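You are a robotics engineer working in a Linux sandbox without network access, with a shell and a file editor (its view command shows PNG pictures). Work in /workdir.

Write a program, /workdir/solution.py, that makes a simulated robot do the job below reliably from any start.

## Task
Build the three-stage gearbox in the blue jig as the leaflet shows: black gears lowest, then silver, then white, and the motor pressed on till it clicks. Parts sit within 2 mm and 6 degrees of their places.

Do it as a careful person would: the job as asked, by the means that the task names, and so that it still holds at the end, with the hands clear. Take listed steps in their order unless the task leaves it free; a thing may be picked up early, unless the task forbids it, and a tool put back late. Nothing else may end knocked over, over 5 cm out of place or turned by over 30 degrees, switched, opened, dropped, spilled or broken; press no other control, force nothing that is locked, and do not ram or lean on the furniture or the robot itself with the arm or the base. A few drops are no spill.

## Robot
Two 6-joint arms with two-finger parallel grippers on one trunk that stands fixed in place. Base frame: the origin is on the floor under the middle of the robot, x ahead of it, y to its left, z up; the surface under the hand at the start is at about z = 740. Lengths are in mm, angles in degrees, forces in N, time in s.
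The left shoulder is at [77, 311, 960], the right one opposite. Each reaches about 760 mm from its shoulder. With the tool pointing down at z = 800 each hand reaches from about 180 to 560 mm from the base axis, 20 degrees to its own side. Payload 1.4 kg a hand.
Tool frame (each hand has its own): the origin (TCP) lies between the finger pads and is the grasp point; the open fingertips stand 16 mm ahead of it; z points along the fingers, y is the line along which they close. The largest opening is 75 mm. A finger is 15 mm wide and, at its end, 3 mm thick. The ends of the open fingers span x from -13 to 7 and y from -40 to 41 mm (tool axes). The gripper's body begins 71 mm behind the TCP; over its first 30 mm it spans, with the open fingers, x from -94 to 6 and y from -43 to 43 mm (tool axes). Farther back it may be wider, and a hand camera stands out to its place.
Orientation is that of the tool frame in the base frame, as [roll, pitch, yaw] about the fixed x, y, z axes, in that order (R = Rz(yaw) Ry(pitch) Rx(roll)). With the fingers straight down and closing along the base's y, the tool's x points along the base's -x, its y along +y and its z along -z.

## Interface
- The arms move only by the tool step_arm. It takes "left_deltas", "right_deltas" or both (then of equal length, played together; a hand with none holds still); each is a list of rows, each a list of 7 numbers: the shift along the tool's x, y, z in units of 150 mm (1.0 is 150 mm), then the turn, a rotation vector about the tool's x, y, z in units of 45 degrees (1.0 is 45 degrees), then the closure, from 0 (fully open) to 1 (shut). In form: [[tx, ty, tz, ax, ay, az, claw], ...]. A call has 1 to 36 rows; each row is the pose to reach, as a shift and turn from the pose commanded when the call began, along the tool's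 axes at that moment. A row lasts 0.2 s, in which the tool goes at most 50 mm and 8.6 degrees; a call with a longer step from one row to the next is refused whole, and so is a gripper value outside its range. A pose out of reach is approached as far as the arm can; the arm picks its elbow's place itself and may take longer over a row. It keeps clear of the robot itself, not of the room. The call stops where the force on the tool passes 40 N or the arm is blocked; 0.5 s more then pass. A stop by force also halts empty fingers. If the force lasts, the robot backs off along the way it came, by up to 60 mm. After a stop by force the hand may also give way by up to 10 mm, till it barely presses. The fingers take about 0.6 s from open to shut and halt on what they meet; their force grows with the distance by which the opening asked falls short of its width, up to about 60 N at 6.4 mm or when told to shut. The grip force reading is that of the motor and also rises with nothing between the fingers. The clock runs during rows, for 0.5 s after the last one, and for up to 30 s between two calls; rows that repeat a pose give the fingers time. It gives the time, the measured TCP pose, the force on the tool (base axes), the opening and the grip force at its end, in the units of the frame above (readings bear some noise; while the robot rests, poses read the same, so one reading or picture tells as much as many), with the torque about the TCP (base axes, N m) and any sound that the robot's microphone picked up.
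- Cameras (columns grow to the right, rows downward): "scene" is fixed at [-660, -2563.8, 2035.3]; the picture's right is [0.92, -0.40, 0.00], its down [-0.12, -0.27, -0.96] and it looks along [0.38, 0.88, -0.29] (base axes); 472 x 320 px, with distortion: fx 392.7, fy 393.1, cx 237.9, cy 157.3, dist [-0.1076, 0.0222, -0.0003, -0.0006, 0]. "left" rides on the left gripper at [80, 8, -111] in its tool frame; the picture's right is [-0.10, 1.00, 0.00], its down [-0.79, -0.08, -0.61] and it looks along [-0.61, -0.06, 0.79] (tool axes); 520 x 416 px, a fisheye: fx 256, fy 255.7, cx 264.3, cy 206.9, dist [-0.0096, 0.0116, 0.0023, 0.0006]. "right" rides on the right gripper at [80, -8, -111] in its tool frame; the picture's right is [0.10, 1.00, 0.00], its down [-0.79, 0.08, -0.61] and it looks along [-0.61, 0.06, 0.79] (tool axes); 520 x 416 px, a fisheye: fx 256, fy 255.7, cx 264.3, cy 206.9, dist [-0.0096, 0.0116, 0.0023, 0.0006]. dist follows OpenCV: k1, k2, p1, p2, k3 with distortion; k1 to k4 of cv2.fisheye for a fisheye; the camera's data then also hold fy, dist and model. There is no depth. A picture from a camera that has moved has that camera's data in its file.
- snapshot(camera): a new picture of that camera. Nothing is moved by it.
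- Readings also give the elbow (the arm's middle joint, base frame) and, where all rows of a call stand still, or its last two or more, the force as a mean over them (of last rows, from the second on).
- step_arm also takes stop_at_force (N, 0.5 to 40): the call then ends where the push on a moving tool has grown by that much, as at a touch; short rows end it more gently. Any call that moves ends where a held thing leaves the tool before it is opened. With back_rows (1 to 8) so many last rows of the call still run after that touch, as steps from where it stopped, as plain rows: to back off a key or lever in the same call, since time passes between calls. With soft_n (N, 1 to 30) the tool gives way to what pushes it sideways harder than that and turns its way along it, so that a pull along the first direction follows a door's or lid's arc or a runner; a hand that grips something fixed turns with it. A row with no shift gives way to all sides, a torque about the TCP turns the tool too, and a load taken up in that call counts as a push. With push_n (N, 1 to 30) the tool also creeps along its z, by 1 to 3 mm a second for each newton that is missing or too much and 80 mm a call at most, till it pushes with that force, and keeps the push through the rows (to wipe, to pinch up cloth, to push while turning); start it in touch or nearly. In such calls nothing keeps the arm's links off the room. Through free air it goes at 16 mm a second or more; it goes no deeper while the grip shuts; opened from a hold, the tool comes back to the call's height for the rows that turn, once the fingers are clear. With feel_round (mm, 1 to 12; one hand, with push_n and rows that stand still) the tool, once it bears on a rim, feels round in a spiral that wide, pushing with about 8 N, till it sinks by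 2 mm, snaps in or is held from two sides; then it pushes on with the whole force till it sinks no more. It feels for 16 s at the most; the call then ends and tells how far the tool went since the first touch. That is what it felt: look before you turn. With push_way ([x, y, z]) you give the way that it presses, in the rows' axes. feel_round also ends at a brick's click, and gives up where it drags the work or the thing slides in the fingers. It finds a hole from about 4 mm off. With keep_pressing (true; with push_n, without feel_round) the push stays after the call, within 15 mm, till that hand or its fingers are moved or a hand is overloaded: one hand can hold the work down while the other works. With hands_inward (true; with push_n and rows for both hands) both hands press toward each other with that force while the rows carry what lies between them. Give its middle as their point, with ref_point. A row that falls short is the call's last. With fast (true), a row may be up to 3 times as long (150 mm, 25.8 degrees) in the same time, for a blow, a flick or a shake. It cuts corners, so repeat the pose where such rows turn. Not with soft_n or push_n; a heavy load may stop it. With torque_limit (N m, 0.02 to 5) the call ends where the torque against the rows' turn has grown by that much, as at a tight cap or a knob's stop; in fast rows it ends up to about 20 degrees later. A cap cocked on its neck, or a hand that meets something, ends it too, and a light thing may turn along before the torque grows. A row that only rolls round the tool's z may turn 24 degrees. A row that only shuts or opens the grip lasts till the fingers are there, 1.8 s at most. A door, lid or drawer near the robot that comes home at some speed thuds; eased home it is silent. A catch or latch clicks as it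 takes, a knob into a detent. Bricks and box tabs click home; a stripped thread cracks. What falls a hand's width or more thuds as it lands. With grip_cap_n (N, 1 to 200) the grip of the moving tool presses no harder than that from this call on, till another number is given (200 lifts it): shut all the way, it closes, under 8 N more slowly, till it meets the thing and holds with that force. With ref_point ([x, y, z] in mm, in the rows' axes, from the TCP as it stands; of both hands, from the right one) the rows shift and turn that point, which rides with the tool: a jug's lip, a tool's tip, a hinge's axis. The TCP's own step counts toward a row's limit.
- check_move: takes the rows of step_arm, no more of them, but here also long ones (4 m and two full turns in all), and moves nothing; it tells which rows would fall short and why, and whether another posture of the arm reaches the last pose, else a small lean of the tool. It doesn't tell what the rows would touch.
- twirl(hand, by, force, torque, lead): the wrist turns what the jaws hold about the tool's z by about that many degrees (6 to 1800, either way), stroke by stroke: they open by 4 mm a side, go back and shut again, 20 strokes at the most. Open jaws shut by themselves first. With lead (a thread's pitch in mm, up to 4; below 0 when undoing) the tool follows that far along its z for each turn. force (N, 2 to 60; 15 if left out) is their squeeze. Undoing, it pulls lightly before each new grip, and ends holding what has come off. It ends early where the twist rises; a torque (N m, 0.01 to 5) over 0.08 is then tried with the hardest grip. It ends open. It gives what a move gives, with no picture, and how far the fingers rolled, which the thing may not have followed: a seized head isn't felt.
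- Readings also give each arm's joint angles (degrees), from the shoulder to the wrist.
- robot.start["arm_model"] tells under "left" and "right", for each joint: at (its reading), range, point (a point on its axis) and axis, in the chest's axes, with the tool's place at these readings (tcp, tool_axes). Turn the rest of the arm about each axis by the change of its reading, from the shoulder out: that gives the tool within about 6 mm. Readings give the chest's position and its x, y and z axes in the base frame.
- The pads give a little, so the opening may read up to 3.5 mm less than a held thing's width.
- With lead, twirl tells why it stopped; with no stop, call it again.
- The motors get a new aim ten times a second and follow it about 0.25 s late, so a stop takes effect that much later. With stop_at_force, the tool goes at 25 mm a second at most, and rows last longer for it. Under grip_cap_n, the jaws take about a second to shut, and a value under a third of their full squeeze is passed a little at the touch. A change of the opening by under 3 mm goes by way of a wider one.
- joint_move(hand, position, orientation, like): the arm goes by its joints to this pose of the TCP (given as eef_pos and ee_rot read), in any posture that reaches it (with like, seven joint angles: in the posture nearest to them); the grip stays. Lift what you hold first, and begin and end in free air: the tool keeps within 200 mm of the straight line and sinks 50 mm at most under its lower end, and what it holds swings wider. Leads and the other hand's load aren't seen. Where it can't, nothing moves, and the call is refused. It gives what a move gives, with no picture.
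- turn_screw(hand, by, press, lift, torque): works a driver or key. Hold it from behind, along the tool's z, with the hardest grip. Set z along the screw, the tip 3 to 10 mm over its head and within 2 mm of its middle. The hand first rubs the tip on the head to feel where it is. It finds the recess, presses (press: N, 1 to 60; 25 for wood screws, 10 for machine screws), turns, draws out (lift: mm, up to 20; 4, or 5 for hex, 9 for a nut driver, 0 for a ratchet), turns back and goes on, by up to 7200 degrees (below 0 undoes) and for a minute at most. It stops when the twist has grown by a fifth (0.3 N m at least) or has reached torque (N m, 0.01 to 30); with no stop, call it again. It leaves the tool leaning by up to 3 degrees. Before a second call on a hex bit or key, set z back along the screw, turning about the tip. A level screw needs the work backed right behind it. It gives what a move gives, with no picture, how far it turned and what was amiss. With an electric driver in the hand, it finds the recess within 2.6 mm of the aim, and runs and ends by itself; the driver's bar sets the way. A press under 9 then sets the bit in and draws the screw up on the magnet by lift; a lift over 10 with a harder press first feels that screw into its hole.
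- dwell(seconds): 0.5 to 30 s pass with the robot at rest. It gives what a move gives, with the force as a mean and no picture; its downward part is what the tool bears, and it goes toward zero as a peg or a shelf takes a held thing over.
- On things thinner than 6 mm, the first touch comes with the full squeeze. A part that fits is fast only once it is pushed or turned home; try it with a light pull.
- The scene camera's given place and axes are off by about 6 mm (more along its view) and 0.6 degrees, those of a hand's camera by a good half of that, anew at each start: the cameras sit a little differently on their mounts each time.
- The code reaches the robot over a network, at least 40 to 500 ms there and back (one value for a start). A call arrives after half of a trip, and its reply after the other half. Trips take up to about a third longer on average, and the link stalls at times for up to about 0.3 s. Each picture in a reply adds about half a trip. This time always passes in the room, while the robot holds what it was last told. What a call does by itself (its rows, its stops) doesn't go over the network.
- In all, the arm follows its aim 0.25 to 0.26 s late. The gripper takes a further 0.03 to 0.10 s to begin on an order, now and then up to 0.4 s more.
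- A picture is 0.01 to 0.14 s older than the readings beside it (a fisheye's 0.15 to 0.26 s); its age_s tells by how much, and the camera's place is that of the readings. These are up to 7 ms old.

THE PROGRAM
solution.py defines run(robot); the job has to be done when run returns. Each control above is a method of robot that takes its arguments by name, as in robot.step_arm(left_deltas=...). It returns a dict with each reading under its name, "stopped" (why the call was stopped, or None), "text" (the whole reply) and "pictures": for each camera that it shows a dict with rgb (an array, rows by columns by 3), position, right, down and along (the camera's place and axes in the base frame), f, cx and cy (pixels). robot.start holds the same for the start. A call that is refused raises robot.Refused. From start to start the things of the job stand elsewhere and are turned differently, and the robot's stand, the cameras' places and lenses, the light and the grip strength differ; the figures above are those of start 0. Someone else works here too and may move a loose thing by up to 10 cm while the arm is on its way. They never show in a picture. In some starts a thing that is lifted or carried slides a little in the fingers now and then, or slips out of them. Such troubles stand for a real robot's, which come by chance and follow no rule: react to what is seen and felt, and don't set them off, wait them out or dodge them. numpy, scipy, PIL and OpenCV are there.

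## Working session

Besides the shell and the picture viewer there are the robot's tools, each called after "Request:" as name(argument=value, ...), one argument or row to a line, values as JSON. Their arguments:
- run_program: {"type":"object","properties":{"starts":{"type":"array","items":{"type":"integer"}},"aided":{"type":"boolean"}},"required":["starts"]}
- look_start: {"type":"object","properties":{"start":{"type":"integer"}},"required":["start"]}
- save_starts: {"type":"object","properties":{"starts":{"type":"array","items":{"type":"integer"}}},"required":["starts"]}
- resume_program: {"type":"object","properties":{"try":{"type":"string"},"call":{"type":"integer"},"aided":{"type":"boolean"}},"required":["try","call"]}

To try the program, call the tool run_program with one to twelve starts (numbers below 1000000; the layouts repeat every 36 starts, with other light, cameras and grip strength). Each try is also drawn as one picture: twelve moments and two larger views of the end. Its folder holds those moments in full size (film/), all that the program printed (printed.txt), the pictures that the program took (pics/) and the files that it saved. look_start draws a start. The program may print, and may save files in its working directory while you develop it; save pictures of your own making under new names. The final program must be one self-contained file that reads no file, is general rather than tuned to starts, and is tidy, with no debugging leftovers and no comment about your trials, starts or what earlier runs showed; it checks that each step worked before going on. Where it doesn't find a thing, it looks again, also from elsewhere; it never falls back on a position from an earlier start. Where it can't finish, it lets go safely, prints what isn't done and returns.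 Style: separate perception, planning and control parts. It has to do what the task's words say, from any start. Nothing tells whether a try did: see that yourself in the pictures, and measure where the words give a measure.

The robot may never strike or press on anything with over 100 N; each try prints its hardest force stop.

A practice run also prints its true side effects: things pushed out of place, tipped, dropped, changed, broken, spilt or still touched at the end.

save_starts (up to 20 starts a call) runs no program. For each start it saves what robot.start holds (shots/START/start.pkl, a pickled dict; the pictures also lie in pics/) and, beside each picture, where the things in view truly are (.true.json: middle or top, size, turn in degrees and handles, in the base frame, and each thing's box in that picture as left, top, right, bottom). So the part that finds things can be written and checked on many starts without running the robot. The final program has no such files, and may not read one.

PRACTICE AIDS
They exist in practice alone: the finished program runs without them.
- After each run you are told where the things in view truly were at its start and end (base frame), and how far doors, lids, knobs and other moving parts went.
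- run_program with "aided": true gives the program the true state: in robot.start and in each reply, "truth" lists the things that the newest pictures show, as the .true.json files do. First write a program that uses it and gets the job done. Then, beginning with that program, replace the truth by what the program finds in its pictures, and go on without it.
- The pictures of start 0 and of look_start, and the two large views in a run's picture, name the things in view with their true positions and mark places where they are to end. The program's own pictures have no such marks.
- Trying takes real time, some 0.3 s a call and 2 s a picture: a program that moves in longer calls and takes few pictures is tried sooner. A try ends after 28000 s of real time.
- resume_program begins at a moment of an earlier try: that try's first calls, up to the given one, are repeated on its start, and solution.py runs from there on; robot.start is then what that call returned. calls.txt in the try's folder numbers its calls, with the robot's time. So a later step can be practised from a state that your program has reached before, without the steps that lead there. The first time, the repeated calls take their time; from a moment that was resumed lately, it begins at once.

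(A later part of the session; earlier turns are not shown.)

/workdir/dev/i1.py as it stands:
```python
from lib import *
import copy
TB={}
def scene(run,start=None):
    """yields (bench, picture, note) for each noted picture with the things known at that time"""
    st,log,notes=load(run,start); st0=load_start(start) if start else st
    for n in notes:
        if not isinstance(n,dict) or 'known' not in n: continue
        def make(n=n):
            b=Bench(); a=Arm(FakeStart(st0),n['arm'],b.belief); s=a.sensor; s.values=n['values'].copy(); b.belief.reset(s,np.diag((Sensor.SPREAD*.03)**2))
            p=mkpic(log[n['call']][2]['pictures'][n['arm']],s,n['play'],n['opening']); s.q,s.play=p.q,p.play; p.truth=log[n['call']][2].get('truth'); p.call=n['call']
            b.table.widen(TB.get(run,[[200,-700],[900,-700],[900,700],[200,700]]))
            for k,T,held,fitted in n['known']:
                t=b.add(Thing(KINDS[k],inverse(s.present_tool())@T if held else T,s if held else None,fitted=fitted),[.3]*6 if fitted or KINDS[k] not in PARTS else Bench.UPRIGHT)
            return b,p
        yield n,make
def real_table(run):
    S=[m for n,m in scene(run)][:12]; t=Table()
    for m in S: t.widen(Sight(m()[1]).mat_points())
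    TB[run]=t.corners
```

View /workdir/runs/039_start256/film.png

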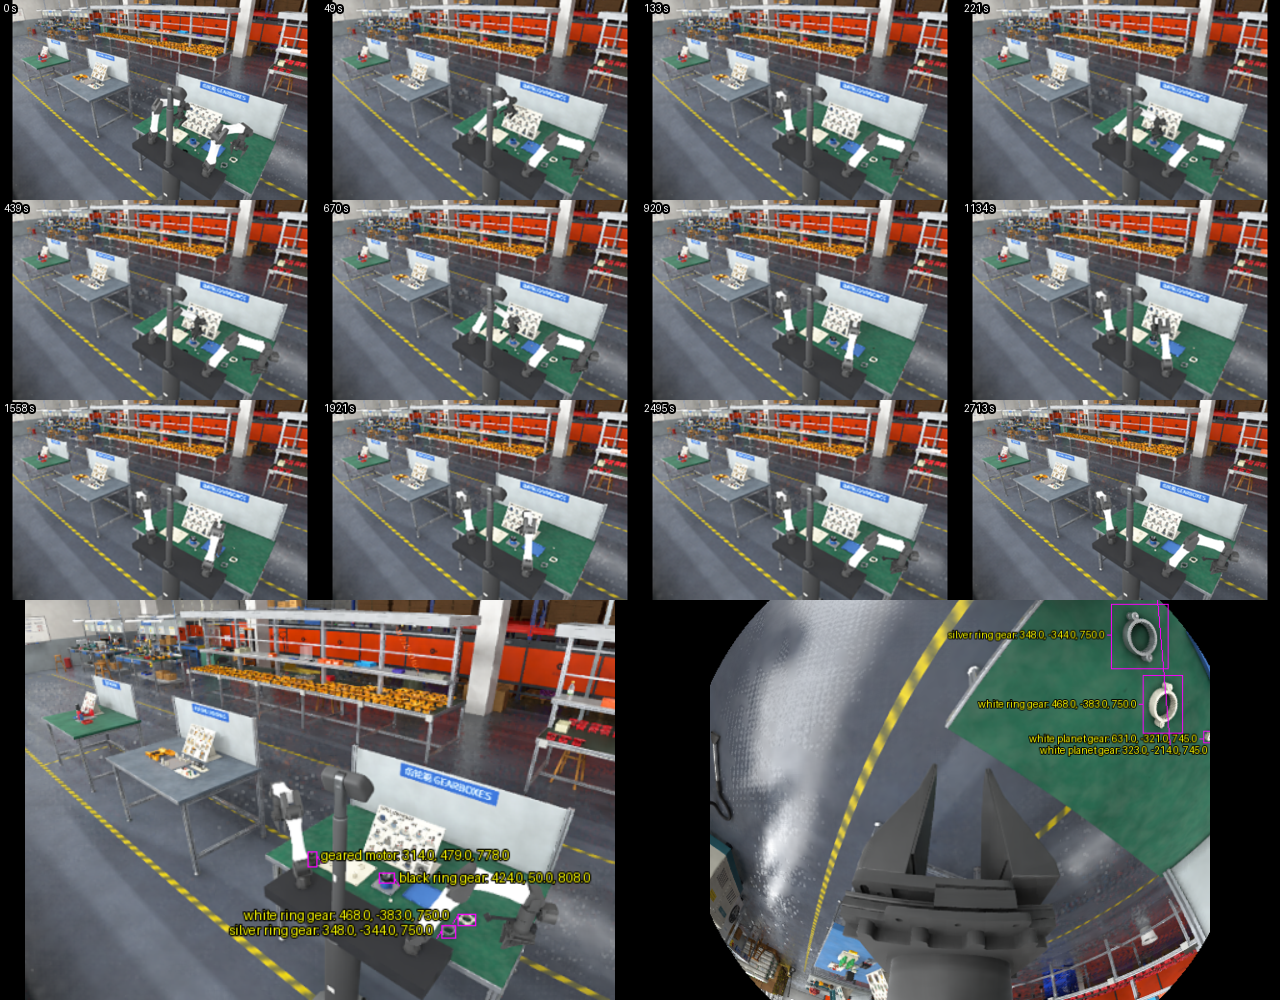

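```bash
cd /workdir; grep -n "def even_fit" -A48 src/23_colours.py; grep -n "def spare_pose" -A45 src/31_planner.py; grep -n "def recover" -A60 src/50_job.py
```

```text
103:    def even_fit(self, window, surface):
104-        """How well each pixel fits an even surface, lit or shaded, whose colour is taken from the picture."""
105-        colours = np.float32(self.colours[:, window[0], window[1]])
106-        usual = np.median(colours[:, surface], 1)
107-        return np.maximum(self.fit(colours, usual, (.13, .03, .03)), self.fit(colours, usual - (.25, 0, 0), (.2, .03, .03)))
108-
109-    def gain(self, material, window=np.s_[:, :]):
110-        """How much better a material fits each pixel than what is known."""
111-        return np.maximum(self.fits[material][window] - self.explained[window], -self.MOST_GAIN) * self.open[window]
112-
113-    def match(self, thing, slack):
114-        """The best gain of a thing's shape within slack pixels of where it is, the number of
115-        pixels that it covers, and the pixel of its middle there. Its blurred border counts little."""
116-        middle = self.picture.project(thing.middle())
117-        if length(thing.middle() - self.picture.eye) > self.FARTHEST + 50:
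118-            return 0.0, 0.0, middle
119-        window, masks = self.render(thing)
120-        if not masks or not self.open[window].any():
121-            return 0.0, 0.0, middle
122-        core = cv2.blur(sum(masks.values()), (3, 3), borderType=cv2.BORDER_CONSTANT) ** 4
123-        masks = {material: mask * core for material, mask in masks.items()}
124-        wider = tuple(slice(max(w.start - slack, 0), min(w.stop + slack, n)) for w, n in zip(window, self.size))
125-        scores = sum(cv2.matchTemplate(self.gain(m, wider), mask, cv2.TM_CCORR) for m, mask in masks.items())
126-        row, column = np.unravel_index(scores.argmax(), scores.shape)
127-        moved = (wider[1].start + column - window[1].start, wider[0].start + row - window[0].start)
128-        return scores.max(), (sum(masks.values()) * self.open[window]).sum(), middle + moved
129-
130-    def surroundings(self, thing):
131-        """The gain that each pixel close round a thing of one material would have as part of it, if the thing is in view."""
132-        window, masks = self.render(thing, 8)
133-        material, mask = next(iter(masks.items()), (None, np.zeros(1)))
134-        if not mask.any() or length(thing.middle() - self.picture.eye) > self.FARTHEST or self.open[window][mask > 0].mean() < 0.6:
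135-            return []
136-        return self.gain(material, window)[cv2.dilate(mask, np.ones((11, 11))) > cv2.dilate(mask, np.ones((5, 5)))]
137-
138-    def shades(self, thing):
139-        """The shade of each of a thing's pixels. Below zero it is the log brightness of a dark pixel. Above, it
140-        grows as the thing is yellower, overexposed, and brighter than the floor, which lies in the same light."""
141-        window, masks = self.render(thing, int(12 / self.picture.pixel_size(thing.middle())))
142-        inside = sum(masks.values(), np.zeros_like(self.open[window])) > 0
143-        floor = np.array([self.fits[material][window] for material in FLOORS])
144-        around = ~inside & (floor.max(0) > 2)
145-        inside &= self.open[window]
146-        if not inside.any():
147-            return []
148-        usual = np.array([COLOURS[material][0][0] for material in FLOORS])[floor.argmax(0)]
149-        light = np.median((self.colours[0][window] - usual)[around]) if around.any() else 0
150-        levels, blueness = self.colours[0][window][inside], np.median(self.colours[2][window][inside])
151-        glare = np.mean(self.picture.rgb[window][inside].max(1) > 245)
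172:    def spare_pose(self, arm, part):
173-        """A place on the mat where a held part can be set down."""
174-        poses = shift(*self.free_spots(part).T, TABLE + 12)[:, None] @ turn('z', self.ANGLES[::2])
175-        poses = poses.reshape(-1, 4, 4)
176-        poses = poses[self.posture_costs(poses @ inverse(part.place), False, arm)[0].argsort()[:200]]
177-        return shift(z=-12) @ self.best_pose(arm, part, poses, False)
178-
179-    def view(self, arm, point, distance, roll=0, pitch=10, off_axis=10):
180-        """A posture whose camera sees a point from a distance, at an angle off the tool's axis."""
181-        for lean in range(pitch, pitch + 45, 5):
182-            tool = turn('z', heading(point - arm.chain.base)) @ turn('y', 180 - lean) @ turn('z', -roll)
183-            seen = arm.sensor.mount[:3, 3] + distance * turn('y', -off_axis)[:3, 2]
184-            tool = shift(*point) @ tool @ shift(*-seen)
185-            q = arm.chain.solve(tool)
186-            if arm.chain.margin(q) > 8 and q[2] > Arm.EASY_BEND and tool[2, 3] > TABLE + 110 and self.gaps(arm, [q, q])[0].min() > 25:
187-                return q
188-        return None
189-
190-    def clear_view(self, arm, part):
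191-        """A posture with a view of a part from above, or from a side if something is in the way."""
192-        views = [self.view(arm, part.middle(), 230, roll, 5, 22 if roll else 5) for roll in (0, 50, -50, 90, -90)]
193-        return min((q for q in views if q is not None), default=None, key=lambda q: max(
194-            0.1, self.bench.hidden_share((arm.chain.tool(q) @ arm.sensor.mount)[:3, 3], part)))
195-
196-    def gaps(self, arm, postures):
197-        """The clearance of an arm and its load along a joint path, and the tool's travel along it."""
198-        true = [arm.sensor.true_angles(q) for q in postures]
199-        path = np.vstack([np.linspace(a, b, int(3 * arm.rows_needed(a, b)) + 2) for a, b in zip(true, true[1:])])
200-        tools = arm.sensor.foot() @ arm.chain.tool(path)
201-        balls = [hand_balls(round(max(arm.opening, arm.asked_opening)))]
202-        for part in self.bench.things:
203-            if part.holder is arm.sensor:
204-                balls.append(np.pad(apply(part.place, part.kind.shape.rims[::2]), ((0, 0), (0, 1))))
205-        obstacles = self.obstacles()
206-        gaps = np.min([clearance(placed(np.vstack(balls), tools), obstacles), stand_clearance(tools) + 15,
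207-                       clearance(arm_balls(arm.chain, path), obstacles)], 0)
208-        return gaps, np.r_[0, np.cumsum(length(np.diff(tools[:, :3, 3], axis=0)))]
209-
210-    def route(self, arm, goal):
211-        """Joint waypoints to a posture that keep clear of everything; the ends may lie close to things."""
212-        ends = arm.chain.tool(np.array([arm.q, goal]))
213-        routes = [[]] + [[arm.chain.solve(arm.raised(end, ends[:, 2, 3].max() + lift - end[2, 3], back)) for end in ends]
214-                         for lift, back in ((0, 0), (30, 0), (60, 0), (100, 0), (60, 60), (140, 30), (120, 110), (200, 60))]
215-        options = []
216-        for waypoints in routes:
217-            waypoints = [*map(arm.chain.within, waypoints), goal]
221:    def recover(self, seat, regrip):
222-        """Backs the working hand off. A part that it does not hold is looked for anew: at its
223-        seat if it was last over the stack, otherwise round where it was."""
224-        arm, part = self.arm, self.part
225-        if not part:
226-            return
227-        arm.grip(arm.asked_opening)
228-        if self.holding and arm.opening < part.kind.width - 4:
229-            self.let_go(Planner.RELEASE_GAP)
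230-        if arm.tool()[2, 3] < TABLE + 190:
231-            arm.rise(35 if self.holding else max(35, part.highest() + 25 - arm.fingertips()[2]))
232-        if self.holding:
233-            if regrip:
234-                self.set_down(self.planner.spare_pose(arm, part))
235-        elif self.on_stack(part):
236-            self.bench.put(part, seat.base.part, seat.offset, seat.play)
237-        else:
238-            if not part.inspected:
239-                self.bench.mirages.append(part)
240-            self.lose_part()
241-
242-    def lose_part(self):
243-        """Forgets where the part was, and looks round that place for it."""
244-        part, self.part = self.part, None
245-        self.bench.forget(part)
246-        self.bench.fallen |= {PLANET} & {part.kind}
247-        self.scout.look_round(part.middle(), part.kind)
248-
249-    # ------------------------------------------------------------ fetching a part
250-
251-    def candidates(self, seat):
252-        """The loose parts that may be for a seat, the likeliest first. The darkest gears go first."""
253-        return sorted(filter(seat.suits, self.bench.loose_parts()), key=lambda part: (
254-            not self.on_stack(part), seat.seems_wrong(part), part.shade * bool(seat.colour) - 0.25 * (part is self.part)))
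255-
256-    def fetch(self, seat, shunned):
257-        """Ends with the part for a seat in a hand, gripped in a way that suits the seat.
258-        The arm that has had a look at it is favoured, more so with each look."""
259-        relays, seen, handicaps, rounds = 0, None, self.handicaps.copy(), self.scout.rounds
260-        for _ in self.attempts(20):
261-            if not self.candidates(seat) and self.scout.rounds < rounds + 2:
262-                self.part = None
263-                self.scout.look_everywhere(seat.kind, anew=self.scout.rounds > rounds or seat.kind is PLANET)
264-            if not self.candidates(seat):
265-                raise Setback('it is not to be found')
266-            part = self.part = self.candidates(seat)[0]
267-            plan = self.planner.plan(part, shift(z=seat.release) @ seat.pose, handicaps, relays, () if self.on_stack(part) else shunned)
268-            arm = self.arm = plan.arm
269-            self.planner.failed.append(part.pose @ plan.grasp)
270-            if self.approach(plan.grasp, unseen=part is not seen):
271-                again, seen = part.inspected, self.inspect()
272-                handicaps = handicaps * again + (2 + 10 * again) * np.array([other is not arm for other in self.scout.arms])
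273-            elif plan.stroke is not None:
274-                self.rake(plan)
275-                shunned = ()
276-            else:
277-                self.pick(plan.grasp, low=plan.relay is not None)
278-                if plan.relay is not None:
279-                    self.set_down(plan.relay)
280-                    relays, seen, handicaps = relays + 1, None, np.zeros(2)
281-            self.planner.failed.pop()
```

```bash
cd /workdir/dev; (time timeout 100 python3 i13.py 039_start262 0 45 planet 358 164) 2>&1 | tail -25
```

```text
  try [380.27 -65.1  753.8 ] g-809 d-0.89 -> [380.27 -65.1  753.8 ] t0 g-809 d-0.89
  try [ 504.43 -341.5   744.7 ] g-903 d-1.61 -> [ 504.43 -341.5   744.7 ] t0 g-903 d-1.61
  try [ 493.42 -328.35  748.7 ] g-947 d-1.62 -> [ 493.42 -328.35  748.7 ] t0 g-947 d-1.62
  try [353.16 182.   750.7 ] g-983 d-1.47 -> [353.16 182.   750.7 ] t0 g-983 d-1.47
  try [475.33  -4.96 744.7 ] g-1098 d-0.90 -> [475.33  -4.96 744.7 ] t0 g-1098 d-0.90
  try [429.9  -73.45 744.7 ] g-1100 d-0.98 -> [429.9  -73.45 744.7 ] t0 g-1100 d-0.98
  try [421.8   12.14 753.8 ] g-1118 d-0.79 -> [421.8   12.14 753.8 ] t0 g-1118 d-0.79
  try [468.66 -73.42 744.7 ] g-1163 d-1.00 -> [468.66 -73.42 744.7 ] t0 g-1163 d-1.00
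  try [452.6   14.29 753.8 ] g-1629 d-1.20 -> [452.6   14.29 753.8 ] t0 g-1629 d-1.20
  try [442.96  27.08 753.8 ] g-1736 d-1.25 -> [441.93  27.84 753.8 ] t0 g-1763 d-1.27
  try [540.74 207.41 744.7 ] g-1844 d-2.46 -> [540.74 207.41 744.7 ] t0 g-1844 d-2.46
  try [398.42  79.73 744.7 ] g-2299 d-2.58 -> [398.42  79.73 744.7 ] t0 g-2299 d-2.58
9.868170976638794
planet [524.42  16.65 744.7 ] t0 g1788 d1.72
planet [ 447.36 -103.7   744.7 ] t0 g1551 d1.71
planet [ 385.87 -151.67  744.7 ] t0 g1148 d1.55
planet [542.89 -27.01 744.7 ] t0 g843 d0.95
planet [265.43  -7.78 744.7 ] t0 g663 d1.75
planet [ 285.71 -146.99  744.7 ] t0 g587 d0.94
planet [ 369.24 -320.49  744.7 ] t0 g337 d0.75
planet [ 285.46 -363.22  744.7 ] t0 g281 d0.95

real	0m18.858s
user	0m17.967s
sys	0m0.699s
```

```bash
cd /workdir; cat dev/i13.py; sed -n 70,102p src/23_colours.py; sed -n 150,171p src/31_planner.py; sed -n 180,220p src/50_job.py; sed -n 281,470p src/50_job.py
```

```text
"""i13.py RUN first last kindname x y: replay a survey; list guesses"""
from i1 import *
cv2.setNumThreads(1)
run,a,z,kind,xy=sys.argv[1],int(sys.argv[2]),int(sys.argv[3]),KINDS[sys.argv[4]],np.array([float(sys.argv[5]),float(sys.argv[6])])
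S=[(n,m) for n,m in scene(run) if a<=n['call']+1<=z and n['tag']=='pictures']
ps=[m()[1] for n,m in S]; b=S[-1][1]()[0]
if not any(t.kind is KIT_PLATE for t in b.things): b=[m for n,m in scene(run) if n['tag']=='inspect'][0]()[0]
for t in b.loose_parts(): b.forget(t)
b.table=Table()
o=Finder.try_attitudes
def ta(s,g,c):
    r=o(s,g,c)
    if g.thing.kind is kind: print('  try',g.thing.middle(),'g%.0f d%.2f ->'%(g.gain,g.density),r.thing.middle(),'t%.0f g%.0f d%.2f'%(tilt_of(r.thing.pose),r.gain,r.density))
    return r
Finder.try_attitudes=ta
F=Finder(b,ps); print([ (g.thing.middle().round(),round(float(g.gain))) for g in F.guesses([kind]) if length(g.thing.middle()[:2]-xy)<45]); t0=time.time(); G=F.find_parts(); print(time.time()-t0)
for g in G:
    if g.thing.kind is kind or length(g.thing.middle()[:2]-xy)<45: print(g.thing.kind.name,g.thing.middle(),'t%.0f g%.0f d%.2f'%(tilt_of(g.thing.pose),g.gain,g.density))
ims=[]; pt=np.r_[xy,755]
for p in ps:
    if length(pt-p.eye)<520 and p.shows(pt[None],8)[0]: ims.append(draw(p,[g.thing for g in G if length(g.thing.middle()[:2]-xy)<45] or [Thing(PLANET,shift(z=-1000))],2.5,48,1,c=p.project(pt),text='%d'%(p.call+1)))
cv2.imwrite('/workdir/view/%s.png'%os.environ.get('O','a'),grid(ims[:8],8))
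        return self.ground[self.mat & (solid > 0) & (stats[labels, cv2.CC_STAT_AREA] > 300)][:, :2]

    def keep_within(self, table):
        """Leaves out what lies beyond the table."""
        self.open &= self.enlarged(table.margin(self.ground) > 3, self.size)

    def render(self, thing, margin=0):
        """The window of the picture round a thing, and a mask in it for each of its materials."""
        shape = thing.kind.shape
        pixels = self.picture.project(apply(thing.pose, shape.rims))
        low, high = (np.clip(end, 0, self.size[::-1]).astype(int) for end in (pixels.min(0) - margin, pixels.max(0) + margin + 2))
        window = slice(low[1], high[1]), slice(low[0], high[0])
        step = int(np.sqrt(np.prod(high - low) / 6000)) + 1
        rays = np.float32(self.rays[window][step // 2::step, step // 2::step])
        if not rays.size:
            return window, {}
        distance, piece = self.picture.cast(thing, rays.reshape(-1, 3))
        materials = np.array([p.material for p in shape.pieces])
        masks = {m: (np.isfinite(distance) & (materials == m)[piece]).reshape(rays.shape[:2]) for m in set(materials)}
        return window, {m: np.float32(self.enlarged(mask, (high - low)[::-1])) for m, mask in masks.items()}

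    def explain(self, thing):
        """Takes a thing as known."""
        window, masks = self.render(thing, 4)
        for material, mask in masks.items():
            near = cv2.dilate(mask, np.ones((7, 7))) > 0
            if thing.kind in PARTS or thing.kind is LEAFLET:
                self.open[window] &= ~near
            fit = self.fits[material][window]
            if material == 'cream' and np.sum(mask * self.open[window]) > 200:
                fit = np.maximum(fit, self.even_fit(window, (mask > 0) & self.open[window]))
            self.explained[window][near] = np.maximum(self.explained[window], fit)[near]

        return wanted + turns[np.argmin(np.sum(room < 1.5, 1) + abs(turns) / 30)]

    def rake(self, part, arm):
        """The plan that hooks shut fingers over a part's top edge or into the bearing's bore, to draw
        it nearer, into the open, or onto its foot."""
        outward = part.middle() - arm.chain.base
        way = turn('z', heading(-part.pose[:3, 2]) if tilt_of(part.pose) > 10 else self.open_way(part, heading(-outward)))[:3, 0]
        rims = apply(part.pose, part.kind.shape.rims)
        hook = rims[np.argmax(rims[:, 2] - 0.3 * rims @ way)] + (7 if part.kind is BEARING else -2) * way
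        pitches, rolls = np.meshgrid(range(0, 76, 3), range(-90, 91, 15))
        tools = shift(*hook) @ turn('z', heading(outward)) @ turn('y', 180 - pitches) @ turn('z', rolls) @ shift(*-Gripper.CORNER)
        costs = self.costs(tools, part, 0, only=arm)[0] + self.posture_costs(shift(*45 * way) @ tools, False, arm)[0] / 4
        best = np.unravel_index(costs.argmin(), costs.shape)
        return Plan(self.LAST_RESORT + costs[best] / 4, arm, inverse(part.pose) @ tools[best], stroke=45 * way)

    def best_pose(self, arm, part, poses, precise):
        """Of some poses for a held part, the one that suits its arm best."""
        costs = self.costs(poses @ inverse(part.place), part, part.kind.width + self.RELEASE_GAP, precise, arm)
        if not costs.min() < self.OUT_OF_QUESTION:
            raise Setback(f'the {part.kind.name} lies badly in the hand')
        return poses[costs.argmin()]

        return bool(self.part and self.part.holder)

    @property
    def stack(self):
        return [seat.part for seat in self.seats if seat.part]

    def housing(self):
        """The top part of the housing, or the bare jig."""
        return [thing for thing in self.stack if thing.kind.period == 180][-1]

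    def on_stack(self, part):
        return length((part.middle() - self.stack[0].middle())[:2]) < 32

    def attempts(self, count):
        """Numbers up to so many attempts, while the robot's clock has not run past all patience."""
        return itertools.takewhile(lambda _: self.arm.reply['clock'] < self.PATIENCE, range(count))

    def fit(self, seat):
        """Fits a part to its seat, trying again after each setback, and then rather with the other arm."""
        setbacks, self.handicaps = 0, np.zeros(2)
        for tries in self.attempts(self.TRIES):
            try:
                if setbacks:
                    self.recover(seat, regrip=setbacks > 1 or seat.kind is PLANET)
                if not self.holding and not (self.part and self.part.fitted):
                    setbacks = 0
                    self.fetch(seat, self.SHUNNED[tries % 3])
                inserting = self.holding
                if inserting:
                    self.insert(seat)
                if self.has_gone_home(felt=inserting and 'thud' not in self.arm.heard):
                    seat.part, self.part = self.part, None
                    return
                print(f'The {seat.name} has not gone home.')
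                setbacks = 0
            except Setback as setback:
                print(f'The {seat.name} is tried again: {setback}.')
                setbacks += 1
            self.handicaps[self.scout.arms.index(self.arm)] += 2 * tries
        raise Setback(f'the {seat.name} could not be fitted')

            self.planner.failed.pop()
            if self.holding:
                return
        raise Setback('it could not be taken')

    def approach(self, grasp, unseen):
        """Takes the hand over the part, and returns whether a look at it is due. A part that is
        hidden from there, or a gear that may lie on its side, is first looked at from elsewhere."""
        arm, part, kind = self.arm, self.part, self.part.kind
        above = shift(z=max(42, kind.shape.height - kind.grip_height + 22)) @ part.pose @ grasp
        way = difference(above, arm.tool())
        arm.asked_opening = min(kind.width + Planner.PICK_GAP, Gripper.WIDEST)
        hidden = not self.on_stack(part) and self.bench.hidden_share((above @ arm.sensor.mount)[:3, 3], part) > 0.4
        in_doubt = unseen and (hidden or kind is PLANET and kind in self.bench.fallen)
        view = self.planner.clear_view(arm, part) if in_doubt else None
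        if unseen or length(way[:3]) > 12 or length(way[3:]) > 12:
            self.scout.go(arm, arm.aim(above) if view is None else view)
        return unseen or length(way[:3]) > 60 and not hidden

    def inspect(self):
        """Finds the part anew from close by, and returns it. If it has gone, it is looked for nearby."""
        part, picture = self.part, self.arm.picture()
        if self.on_stack(part):
            self.bench.loosen(part, Bench.LOOSE)
            if self.bench.observe(picture, part).good or part.inspected:
                return part
        self.bench.forget(part)
        self.part = Finder(self.bench, [picture]).find_near(part)
        if self.part:
            self.part.inspected = not (part.kind is PLANET and self.part.toppled())
        else:
            self.bench.mirages.append(part)
            self.scout.look_round(part.middle(), part.kind)
        return self.part

    def rake(self, plan):
        """Draws the part along with shut fingers, and looks where it has got to."""
        arm, part = self.arm, self.part
        start = part.pose @ plan.grasp
        arm.grip(0)
        arm.poise(start, arm.fingertips(), 10, self.HAND_WEIGHTS, 1.5, 4)
        arm.dip(arm.fingertips(), (arm.tool() - start)[2, 3] + 8)
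        arm.glide(shift(*plan.stroke - (0, 0, 8)) @ start, 0.1, free=False)
        arm.rise(50)
        arm.grip(Gripper.WIDEST)
        part.place = shift(*plan.stroke / 2) @ part.place
        self.lose_part()

    def pick(self, grasp, low):
        """Grips the part and lifts it. Flat parts leave little room, so the floor is felt for
        first. A low grip stays down there."""
        arm, part, kind = self.arm, self.part, self.part.kind
        arm.poise(part.pose @ grasp, arm.fingertips(), 10, self.HAND_WEIGHTS, 2.5, 1)
        picture = arm.picture()
        fit = self.bench.observe(picture, part, lenient=True)
        if not fit.fair and self.bench.hidden_share(picture.eye, part) < 0.5:
            part.inspected = fit.support > 0.28
            raise Setback('it is not under the hand')
        if kind in SMALL_PARTS and not self.on_stack(part) and not part.toppled():
            self.feel_floor(grasp)
            grasp = shift(z=low * (0.5 - kind.grip_height)) @ grasp
        for tries in itertools.count():
            error = arm.error(part.pose @ grasp, arm.fingertips())
            if abs(error[2]) < kind.grip_slack and length(error[:2]) < 3.5:
                break
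            if tries > 6:
                raise Setback('the fingers do not get down beside it')
            arm.poise(part.pose @ grasp, arm.fingertips(), 8, self.HAND_WEIGHTS, 0.9, 4)
            arm.dip(arm.fingertips(), -arm.error(part.pose @ grasp, arm.fingertips())[2], free=True)
        arm.grip(kind.width - self.SQUEEZE)
        if not -2.4 < arm.opening - kind.width < 0.8:
            arm.grip(kind.width + Planner.PICK_GAP)
            raise Setback('the fingers did not close on it')
        self.bench.take(part, arm.sensor)
        arm.drive.load(kind.mass)
        arm.rise(55 if kind is SPINDLE else 30)

    def feel_floor(self, grasp):
        """Lowers the open fingers beside the part till they rest on the floor."""
        arm, part = self.arm, self.part
        arm.poise(shift(z=-part.kind.grip_height) @ part.pose @ grasp, arm.fingertips(), 11, self.HAND_WEIGHTS, 0.9, 4)
        arm.dip(arm.fingertips(), arm.fingertips()[2] - part.pose[2, 3] + 3)
        for depth in (7, 7, 10, 14, 18):
            before = arm.fingertips()[2]
            arm.dip(arm.fingertips(), depth)
            if before - 1.5 < arm.fingertips()[2] and -8 < arm.fingertips()[2] - part.pose[2, 3] < 4:
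                self.bench.touch_floor(part, arm.sensor)
                return
        raise Setback('the fingers do not get down to the floor')

    def check_grip(self, picture):
        """Finds the held part in a picture; it may have slid in the fingers, or out of them."""
        if self.arm.opening < self.part.kind.width - 4:
            raise Setback('it has slipped out of the fingers')
        self.bench.follow_grip(picture, self.part)

    def let_go(self, gap):
        """Opens the fingers by a gap."""
        part = self.part
        part.place, part.holder = part.pose, None
        self.arm.drive.load(0)
        self.arm.grip(part.kind.width + gap)

    def set_down(self, pose):
        """Lays the held part on the mat."""
        arm, part = self.arm, self.part
        self.scout.go(arm, arm.aim(shift(z=25) @ pose @ inverse(part.place)))
        self.check_grip(arm.picture())
        arm.poise(pose @ inverse(part.place), part.pose[:3, 3], self.HOVER + 1, (.2, .2, .15, .8, .8, .1), 0.9, 4)
        arm.dip(part.pose[:3, 3], (part.pose - pose)[2, 3] + self.SINK)
        self.let_go(Planner.PICK_GAP)
        part.place = shift(*(part.pose - pose)[:2, 3]) @ pose
        self.bench.belief.reset(part, np.diag(Bench.UPRIGHT ** 2))
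        arm.rise(part.kind.shape.height - part.kind.grip_height + 20)

    # ------------------------------------------------------------ fitting it

    def look_at_stack(self):
        """Takes a picture and learns from the jig, the top housing part and the top disc in it.
        While a disc is being filled, its gears show how it is turned."""
        picture, stack = self.arm.picture(), self.stack
        discs = [thing for thing in stack if thing.kind.period == 120]
        gears = stack[stack.index(discs[-1]) + 1:] if self.part.kind is PLANET else []
        for thing in dict.fromkeys([stack[0], self.housing(), *gears, *discs[-1:]]):
            self.bench.observe(picture, thing)
        return picture

    def insert(self, seat):
        """Takes the held part to its seat and lets it go there. A motor that has clicked on stays on."""
        arm, part = self.arm, self.part
        alike = turn('z', np.arange(0, 360, part.kind.period or 10))
        raised = shift(z=seat.release + 3) @ seat.pose
        part.place = part.place @ inverse(self.planner.best_pose(arm, part, raised @ alike, True)) @ raised
        top = max(thing.highest() for thing in self.stack)
        self.scout.go(arm, arm.aim(self.tool_over(seat, top - seat.pose[2, 3] + 12)))
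        self.check_grip(self.look_at_stack())
        arm.heard = ''
        try:
            for entry in seat.entries:
                self.enter(seat, entry)
            if part.kind is MOTOR:
                self.click_on()
            else:
                self.lower(seat)
        except Setback:
            if not arm.clicked:
                raise
        self.free_fingers()
        self.unsettle(seat.base, 5)
        self.bench.put(part, seat.base.part, seat.offset, seat.play)
        self.let_go(min(Planner.RELEASE_GAP, 0.4 * part.kind.width))
        arm.rise(part.kind.shape.height - part.kind.grip_height + 22)

    def free_fingers(self):
        """Lifts the fingertips out of the ring round a carrier: opened there, they would wedge in it."""
        arm, part = self.arm, self.part
        for _ in range(4 * (part.kind is CARRIER)):
            depth = self.housing().highest() - DOWEL_LENGTH - arm.fingertips()[2]
            if depth < -1:
                arm.grip(part.kind.width + Planner.RELEASE_GAP)
                if arm.opening > arm.asked_opening - 3:
                    return
                arm.grip(part.kind.width - self.SQUEEZE)
            arm.rise(max(depth + 2.5, 2), 0.1)

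    def unsettle(self, seat, yaw):
        """Allows for a disc's having been pushed about within its play and turned, with its gears."""
        if seat.kind.period == 120:
            self.bench.loosen(seat.part, (0.7 * seat.play[0], 0.7 * seat.play[1], 0, 0, 0, yaw))
            for rider in self.seats:
                if rider.base is seat and rider.part:
                    self.bench.put(rider.part, seat.part, rider.offset, rider.play)

    def tool_over(self, seat, height, aside=np.eye(4)):
        """The tool's pose that holds the part at a height over its seat, and a little aside in the seat's frame."""
        return shift(z=height) @ seat.pose @ aside @ inverse(self.part.place)

    def height(self, seat):
        return self.part.pose[2, 3] - seat.pose[2, 3]

    def tip(self):
        """The middle of the held part's face that meets the stack."""
        return apply(self.part.pose, (0, 0, {COVER: 25, MOTOR: 5}.get(self.part.kind, 0)))

    def weights(self, upward=0.15):
        """How much each of the six errors of the held part's pose matters."""
        tilt = 0.15 + self.part.kind.shape.radius / 150
        return 1, 1, upward, tilt, tilt, {0: .02, 120: .3, 180: .6}[self.part.kind.period]

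    def hover(self, seat, entry, aside):
```

```bash
cd /workdir/dev; timeout 100 python3 i13.py 039_start262 0 45 planet 358 164 2>&1 | head -24 | cut -c1-200; grep -n "Setback\|setback\|lies badly\|does not go" ../runs/039_start257/trace.txt | head -8 | cut -c1-200
```

```text
[(array([361., 161., 751.]), 267), (array([353., 182., 751.]), 21)]
  try [524.42  16.65 744.7 ] g1788 d1.72 -> [524.42  16.65 744.7 ] t0 g1788 d1.72
  try [ 447.36 -103.7   744.7 ] g1551 d1.71 -> [ 447.36 -103.7   744.7 ] t0 g1551 d1.71
  try [431.91  -5.08 753.8 ] g1422 d1.01 -> [431.91  -5.08 753.8 ] t0 g1422 d1.01
  try [ 385.87 -151.67  744.7 ] g1148 d1.55 -> [ 385.87 -151.67  744.7 ] t0 g1148 d1.55
  try [425.4 -12.8 753.8] g864 d0.61 -> [424.69 -15.02 753.8 ] t0 g546 d0.39
  try [542.89 -27.01 744.7 ] g843 d0.95 -> [542.89 -27.01 744.7 ] t0 g843 d0.95
  try [265.43  -7.78 744.7 ] g663 d1.75 -> [265.43  -7.78 744.7 ] t0 g663 d1.75
  try [ 285.71 -146.99  744.7 ] g587 d0.94 -> [ 285.71 -146.99  744.7 ] t0 g587 d0.94
  try [206.3   78.24 744.7 ] g493 d1.97 -> [206.3   78.24 744.7 ] t0 g493 d1.97
  try [463.2  -52.85 753.8 ] g346 d0.27 -> [463.2  -52.85 753.8 ] t0 g346 d0.27
  try [ 369.24 -320.49  744.7 ] g337 d0.75 -> [ 369.24 -320.49  744.7 ] t0 g337 d0.75
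  try [ 285.46 -363.22  744.7 ] g281 d0.95 -> [ 285.46 -363.22  744.7 ] t0 g281 d0.95
  try [463.42 -62.41 744.7 ] g241 d0.20 -> [463.42 -62.41 744.7 ] t0 g241 d0.20
  try [361.   161.07 750.7 ] g239 d0.35 -> [361.   161.07 750.7 ] t0 g239 d0.35
  try [469.22  43.03 753.8 ] g203 d0.16 -> [469.22  43.03 753.8 ] t0 g203 d0.16
  try [ 494.93 -295.35  748.7 ] g201 d0.34 -> [ 494.93 -295.35  748.7 ] t0 g201 d0.34
  try [384.71 -51.84 753.8 ] g176 d0.19 -> [384.71 -51.84 753.8 ] t0 g176 d0.19
  try [ 415.31 -701.27  744.7 ] g150 d1.55 -> [ 414.48 -702.74  744.7 ] t0 g153 d1.77
  try [325.59 229.99 744.7 ] g104 d0.90 -> [324.72 229.33 744.7 ] t0 g119 d1.04
  try [304.52 264.81 744.7 ] g94 d1.15 -> [304.01 266.3  744.7 ] t0 g58 d0.51
  try [276.9  127.02 744.7 ] g85 d0.52 -> [276.9  127.02 744.7 ] t0 g85 d0.52
  try [415.86 -62.03 744.7 ] g48 d0.04 -> [417.46 -61.39 744.7 ] t0 g40 d0.04
  try [316.14 216.98 744.7 ] g30 d0.11 -> [316.14 216.98 744.7 ] t0 g30 d0.11
421: 498  PRINT The silver planet 3 is tried again: it does not go down.
424: 500  PRINT The silver planet 3 is tried again: the planet lies badly in the hand.
427: 502  PRINT The silver planet 3 is tried again: the planet lies badly in the hand.
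430: 504  PRINT The silver planet 3 is tried again: the planet lies badly in the hand.
433: 506  PRINT The silver planet 3 is tried again: the planet lies badly in the hand.
436: 507  PRINT The silver planet 3 is tried again: the planet lies badly in the hand.
439: 508  PRINT The silver planet 3 is tried again: the planet lies badly in the hand.
442: 509  PRINT The silver planet 3 is tried again: the planet lies badly in the hand.
```

```bash
cd /workdir; sed -n 1,140p src/25_search.py; sed -n 470,600p src/50_job.py
```

```text
def attitudes(kind, tilts):
    """The ways in which a kind of thing can stand upright or at some tilts, as rotations."""
    upright = [turn('z', yaw) for yaw in kind.yaws(15 if kind.period == 180 else 360)]
    ways = range(90, 270 if kind is PLANET else 450, 12 if kind is SPINDLE else 30)
    return upright + [turn('z', way) @ turn('y', tilt) @ turn('z', yaw)
                      for tilt in tilts for way in ways for yaw in kind.yaws(45 if kind.period == 180 else 360)]


@dataclass(eq=False)
class Guess:
    """A thing that may lie in a picture, its gain in all pictures and in that one, and its gain for each pixel."""
    thing: Thing
    sight: Sight
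    gain: float = 0.0
    glimpse: float = 0.0
    density: float = 0.0
    rivals: list = None

    @property
    def upright(self):
        return tilt_of(self.thing.pose) < 5

    @property
    def promise(self):
        """The gain that it may reach. A part that can topple may fit far better once that is tried."""
        may_topple = max(self.thing.kind.tilts, default=0) > 45 and not self.rivals
        return 4 * max(self.gain, self.glimpse) if may_topple else self.gain


class Finder:
    """Finds things in pictures by trying their shapes on the colours that nothing else explains."""
    LEAST_DENSITY, SURE_SUPPORT, TILT_DOUBT = 0.7, 0.62, 0.9
    ANY_TILT, ELUSIVE = range(15, 91, 15), (PLANET, RINGS[2])

    def __init__(self, bench, pictures):
        self.bench, self.sights = bench, [Sight(picture) for picture in pictures]
        bench.table.widen(np.vstack([sight.mat_points() for sight in self.sights]))
        for sight in self.sights:
            sight.keep_within(bench.table)
        loose = bench.loose_parts()
        for thing in bench.things:
            if thing not in loose:
                self.explain(thing)
        for part in loose:
            if self.gone(part):
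                bench.forget(part)
        for part in bench.loose_parts():
            self.explain(part)

    def explain(self, thing):
        for sight in self.sights:
            sight.explain(thing)

    def gone(self, part):
        """Whether a part is missing from a place that is in plain view."""
        gain = covered = 0
        for sight in self.sights:
            picture = sight.picture
            if length(part.middle() - picture.eye) < 300 and picture.shows(apply(part.pose, part.kind.shape.rims), 5).all():
                match = sight.match(part, int(8 / picture.pixel_size(part.middle())))
                gain, covered = gain + match[0], covered + match[1]
        return covered > 60 and gain < 0.1 * covered

    def rested(self, kind, attitude, picture, pixel):
        """A thing that rests in an attitude with its middle at a pixel."""
        middle = apply(attitude, kind.shape.middle)
        above = middle[2] - apply(attitude, kind.shape.rims)[:, 2].min()
        point = picture.at_height(pixel, TABLE + 3 + above)
        point = picture.at_height(pixel, self.bench.floor(point) + above)
        return Thing(kind, shift(*(point - middle)) @ attitude)

    def guesses(self, kinds):
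        """Lays each kind upright on each patch, and keeps one guess of a kind for each place."""
        materials = {piece.material for kind in kinds for piece in kind.shape.pieces} - {'mirror', 'shaft'}
        options = []
        for sight in self.sights:
            for pixel, area, span in sight.blobs(materials):
                scale = sight.picture.pixel_size(sight.picture.at_height(pixel, TABLE + 15))
                for kind in kinds:
                    if area * scale ** 2 > 0.7 * min(kind.shape.radius, 45) ** 2:
                        gain, covered, middle = sight.match(self.rested(kind, np.eye(4), sight.picture, pixel), span // 2 + 2)
                        if gain > 0.1 * covered > 0:
                            options.append(Guess(self.rested(kind, np.eye(4), sight.picture, middle), sight, gain, gain))
        kept = []
        for guess in sorted(options, key=lambda option: -option.gain):
            thing = guess.thing
            if not any(other.thing.kind is thing.kind and length(other.thing.middle() - thing.middle()) < 10 for other in kept):
                kept.append(guess)
        return kept

    def weigh(self, guess):
        gain, covered = np.sum([sight.match(guess.thing, 2)[:2] for sight in self.sights], 0)
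        guess.gain, guess.density = gain, gain / (covered + 10)

    def try_attitudes(self, guess, choices):
        """The guess in the attitude that fits best, with the next best ones as its rivals."""
        kind, picture = guess.thing.kind, guess.sight.picture
        pixel = picture.project(guess.thing.middle())
        options = []
        for attitude in choices:
            span = 0.3 * kind.shape.radius + 0.5 * kind.shape.height * (tilt_of(attitude) > 45)
            slack = int(span / picture.pixel_size(guess.thing.middle())) + 1
            gain, _, middle = guess.sight.match(self.rested(kind, attitude, picture, pixel), slack)
            options.append(Guess(self.rested(kind, attitude, picture, middle), guess.sight, gain))
        options.sort(key=lambda option: -option.gain)
        options = [o for o in options if o.upright][:2] + [o for o in options if not o.upright][:4]
        for option in options:
            self.weigh(option)
            option.rivals = options
            if option.thing.toppled() and kind.period:
                self.polish(option)
        return max(options, key=lambda option: option.gain * (1 if option.upright else self.TILT_DOUBT))

    def polish(self, guess):
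        """Turns and shifts a toppled guess over its floor for as long as it fits the pictures better."""
        for step in (12, 6):
            for move in (turn('z', step), turn('z', -step), *shift(*step / 3 * np.array([[1, -1, 0, 0], [0, 0, 1, -1]]))):
                about = shift(*guess.thing.middle())
                moved = Guess(Thing(guess.thing.kind, about @ move @ inverse(about) @ guess.thing.pose), guess.sight)
                self.weigh(moved)
                if moved.gain > guess.gain:
                    guess.thing, guess.gain, guess.density = moved.thing, moved.gain, moved.density

    def find(self, kinds):
        """Adds the things of those kinds that are seen and not yet known, the surest first. Returns their guesses."""
        kinds = [kind for kind in kinds if self.bench.lacks(kind)]
        guesses, found = self.guesses(kinds) if kinds else [], []
        for guess in guesses:
            self.weigh(guess)
        while guesses:
            guess = max(guesses, key=lambda option: option.promise)
            guesses.remove(guess)
            kind = guess.thing.kind
            if not self.bench.lacks(kind) or not self.bench.fits_in(guess.thing) or self.bench.doubts(guess.thing):
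                continue
            if not guess.rivals:
                guesses.append(self.try_attitudes(guess, attitudes(kind, self.bench.tilts(kind))))
            elif guess.density > self.LEAST_DENSITY and (kind not in self.ELUSIVE or self.stands_out(guess)):
    def hover(self, seat, entry, aside):
        """Brings the held part onto the shoulder's arc through an entry."""
        if entry == seat.entries[0]:
            self.arm.poise(self.tool_over(seat, entry, aside), self.tip(), self.HOVER, self.weights(), 0.8, 3)
            self.check_grip(self.look_at_stack())
        self.arm.poise(self.tool_over(seat, entry, aside), self.tip(), self.HOVER, self.weights(), 0.45, 6)

    def enter(self, seat, entry):
        """Lowers the held part past an entry. If it stays on top, it is tried a little aside.
        A part that only binds on the dowels drops home when it is let go."""
        arm, dowels = self.arm, entry == DOWEL_LENGTH
        outward = turn('z', heading(self.tip() - arm.chain.base) - heading(seat.pose[:3, 0]))[:2, :2]
        inside = entry - min(2.5, entry / 3)
        for tries, (*offset, yaw) in enumerate(self.PROBES[:2 if dowels else 8 if seat.kind is MOTOR else 6]):
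            if tries:
                self.unsettle(seat.base, 2)
                arm.rise(7, 0.1)
            self.hover(seat, entry, shift(*outward @ offset) @ turn('z', yaw))
            arm.dip(self.tip(), self.height(seat) - entry + self.SINK)
            if self.height(seat) > inside:
                arm.press(self.tip(), 5)
            if self.height(seat) < inside or arm.clicked:
                return
            self.bench.touch(self.part, seat.base.part, seat.pose[2, 3] + entry - 0.4)
        if not dowels:
            raise Setback('it does not go in')

    def lower(self, seat):
        """Takes the part on down to its release height. What has play is drawn to the middle of it."""
        if self.height(seat) > seat.release + 10:
            self.arm.glide(self.tool_over(seat, seat.release), 0.06, free=False)
        self.sink(seat)
        if seat.kind in (SPINDLE, CARRIER, PLANET):
            goal = shift(z=seat.release + 1) @ self.stack[0].pose @ seat.home @ inverse(self.part.place)
            self.arm.settle(goal, self.tip(), np.diag(self.weights(upward=0.3)), 0.8, 3)
            self.sink(seat)
        if seat.kind is PLANET and self.height(seat) > seat.release + 2.7:
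            raise Setback('it does not go down')

    def sink(self, seat):
        for _ in range(2):
            if self.height(seat) > seat.release + 2.5:
                self.arm.dip(self.tip(), self.height(seat) - seat.release + 1)

    def click_on(self):
        """Presses the motor on, harder each time, till it has clicked."""
        for force in (6, 12, 20):
            self.arm.press(self.tip(), force)
            if self.arm.clicked:
                return
        raise Setback('it does not click')

    def has_gone_home(self, felt):
        """Looks whether the part sits in its seat; in doubt, from other sides too. The motor has
        to have clicked. A part that shows only faintly counts if it was felt to go in. What seems
        sunk below the seat is the part under it."""
        arm, part = self.arm, self.part
        if part.kind is MOTOR and arm.clicked:
            return True
        fits, offsets, allowed = [], [], {180: 1.8, 120: 3.0, 0: 3.6}[part.kind.period]
        least, glimpsed = (0.6, False) if part.kind is PLANET else (Fit.LEAST_SUPPORT, True)
        for roll in (0, 50, -50):
            if roll or not felt:
                view = self.planner.view(arm, part.middle(), 190, roll, 5, 20)
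                if view is None:
                    continue
                self.scout.go(arm, view)
            picture = self.look_at_stack()
            if part.kind is PLANET:
                glimpsed |= self.bench.observe(picture, part).good
            fit, offset = self.bench.misplacement(picture, part)
            sunk = part.kind.period and fit.pose[2, 3] < part.pose[2, 3] - 4
            if fit.support > least and not sunk:
                fits.append(fit)
                offsets.append(offset)
                if part.kind is not MOTOR and (felt or len(fits) > 1) and np.median(offsets) < allowed * (1 if roll else 0.8):
                    return True
        if fits:
            part.place, part.fitted = max(fits, key=lambda fit: fit.support).pose, False
            self.bench.belief.reset(part, np.diag(Bench.LOOSE ** 2))
        elif felt and glimpsed:
            return True
        else:
            self.lose_part()
        return False

    def build(self):
        """Fills the seats that are still empty, in their order."""
        if not self.stack:
            self.seats[0].part = self.scout.explore()
        for seat in self.seats:
            if not seat.part:
                self.fit(seat)

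    def withdraw(self):
        """Sets down what a hand may still hold, and takes both hands clear."""
        for _ in range(3):
            try:
                if self.holding:
                    self.recover(next(seat for seat in self.seats if not seat.part), regrip=True)
                for arm in self.scout.arms:
                    self.scout.park(arm)
                return
            except Setback as setback:
                print(f'The hands are not clear yet: {setback}.')


def run(robot):
    bench, seats = Bench(), leaflet()
    arms = [Arm(robot, name, bench.belief) for name in ('right', 'left')]
    planner = Planner(bench, arms)
    fitter = Fitter(bench, planner, Scout(bench, arms, planner), seats)
    try:
        fitter.build()
        print('The gearbox is built.')
    except Setback as setback:
        print(f'Not finished: {setback}. Still to fit:', ', '.join(seat.name for seat in seats[1:] if not seat.part))
    fitter.withdraw()
```

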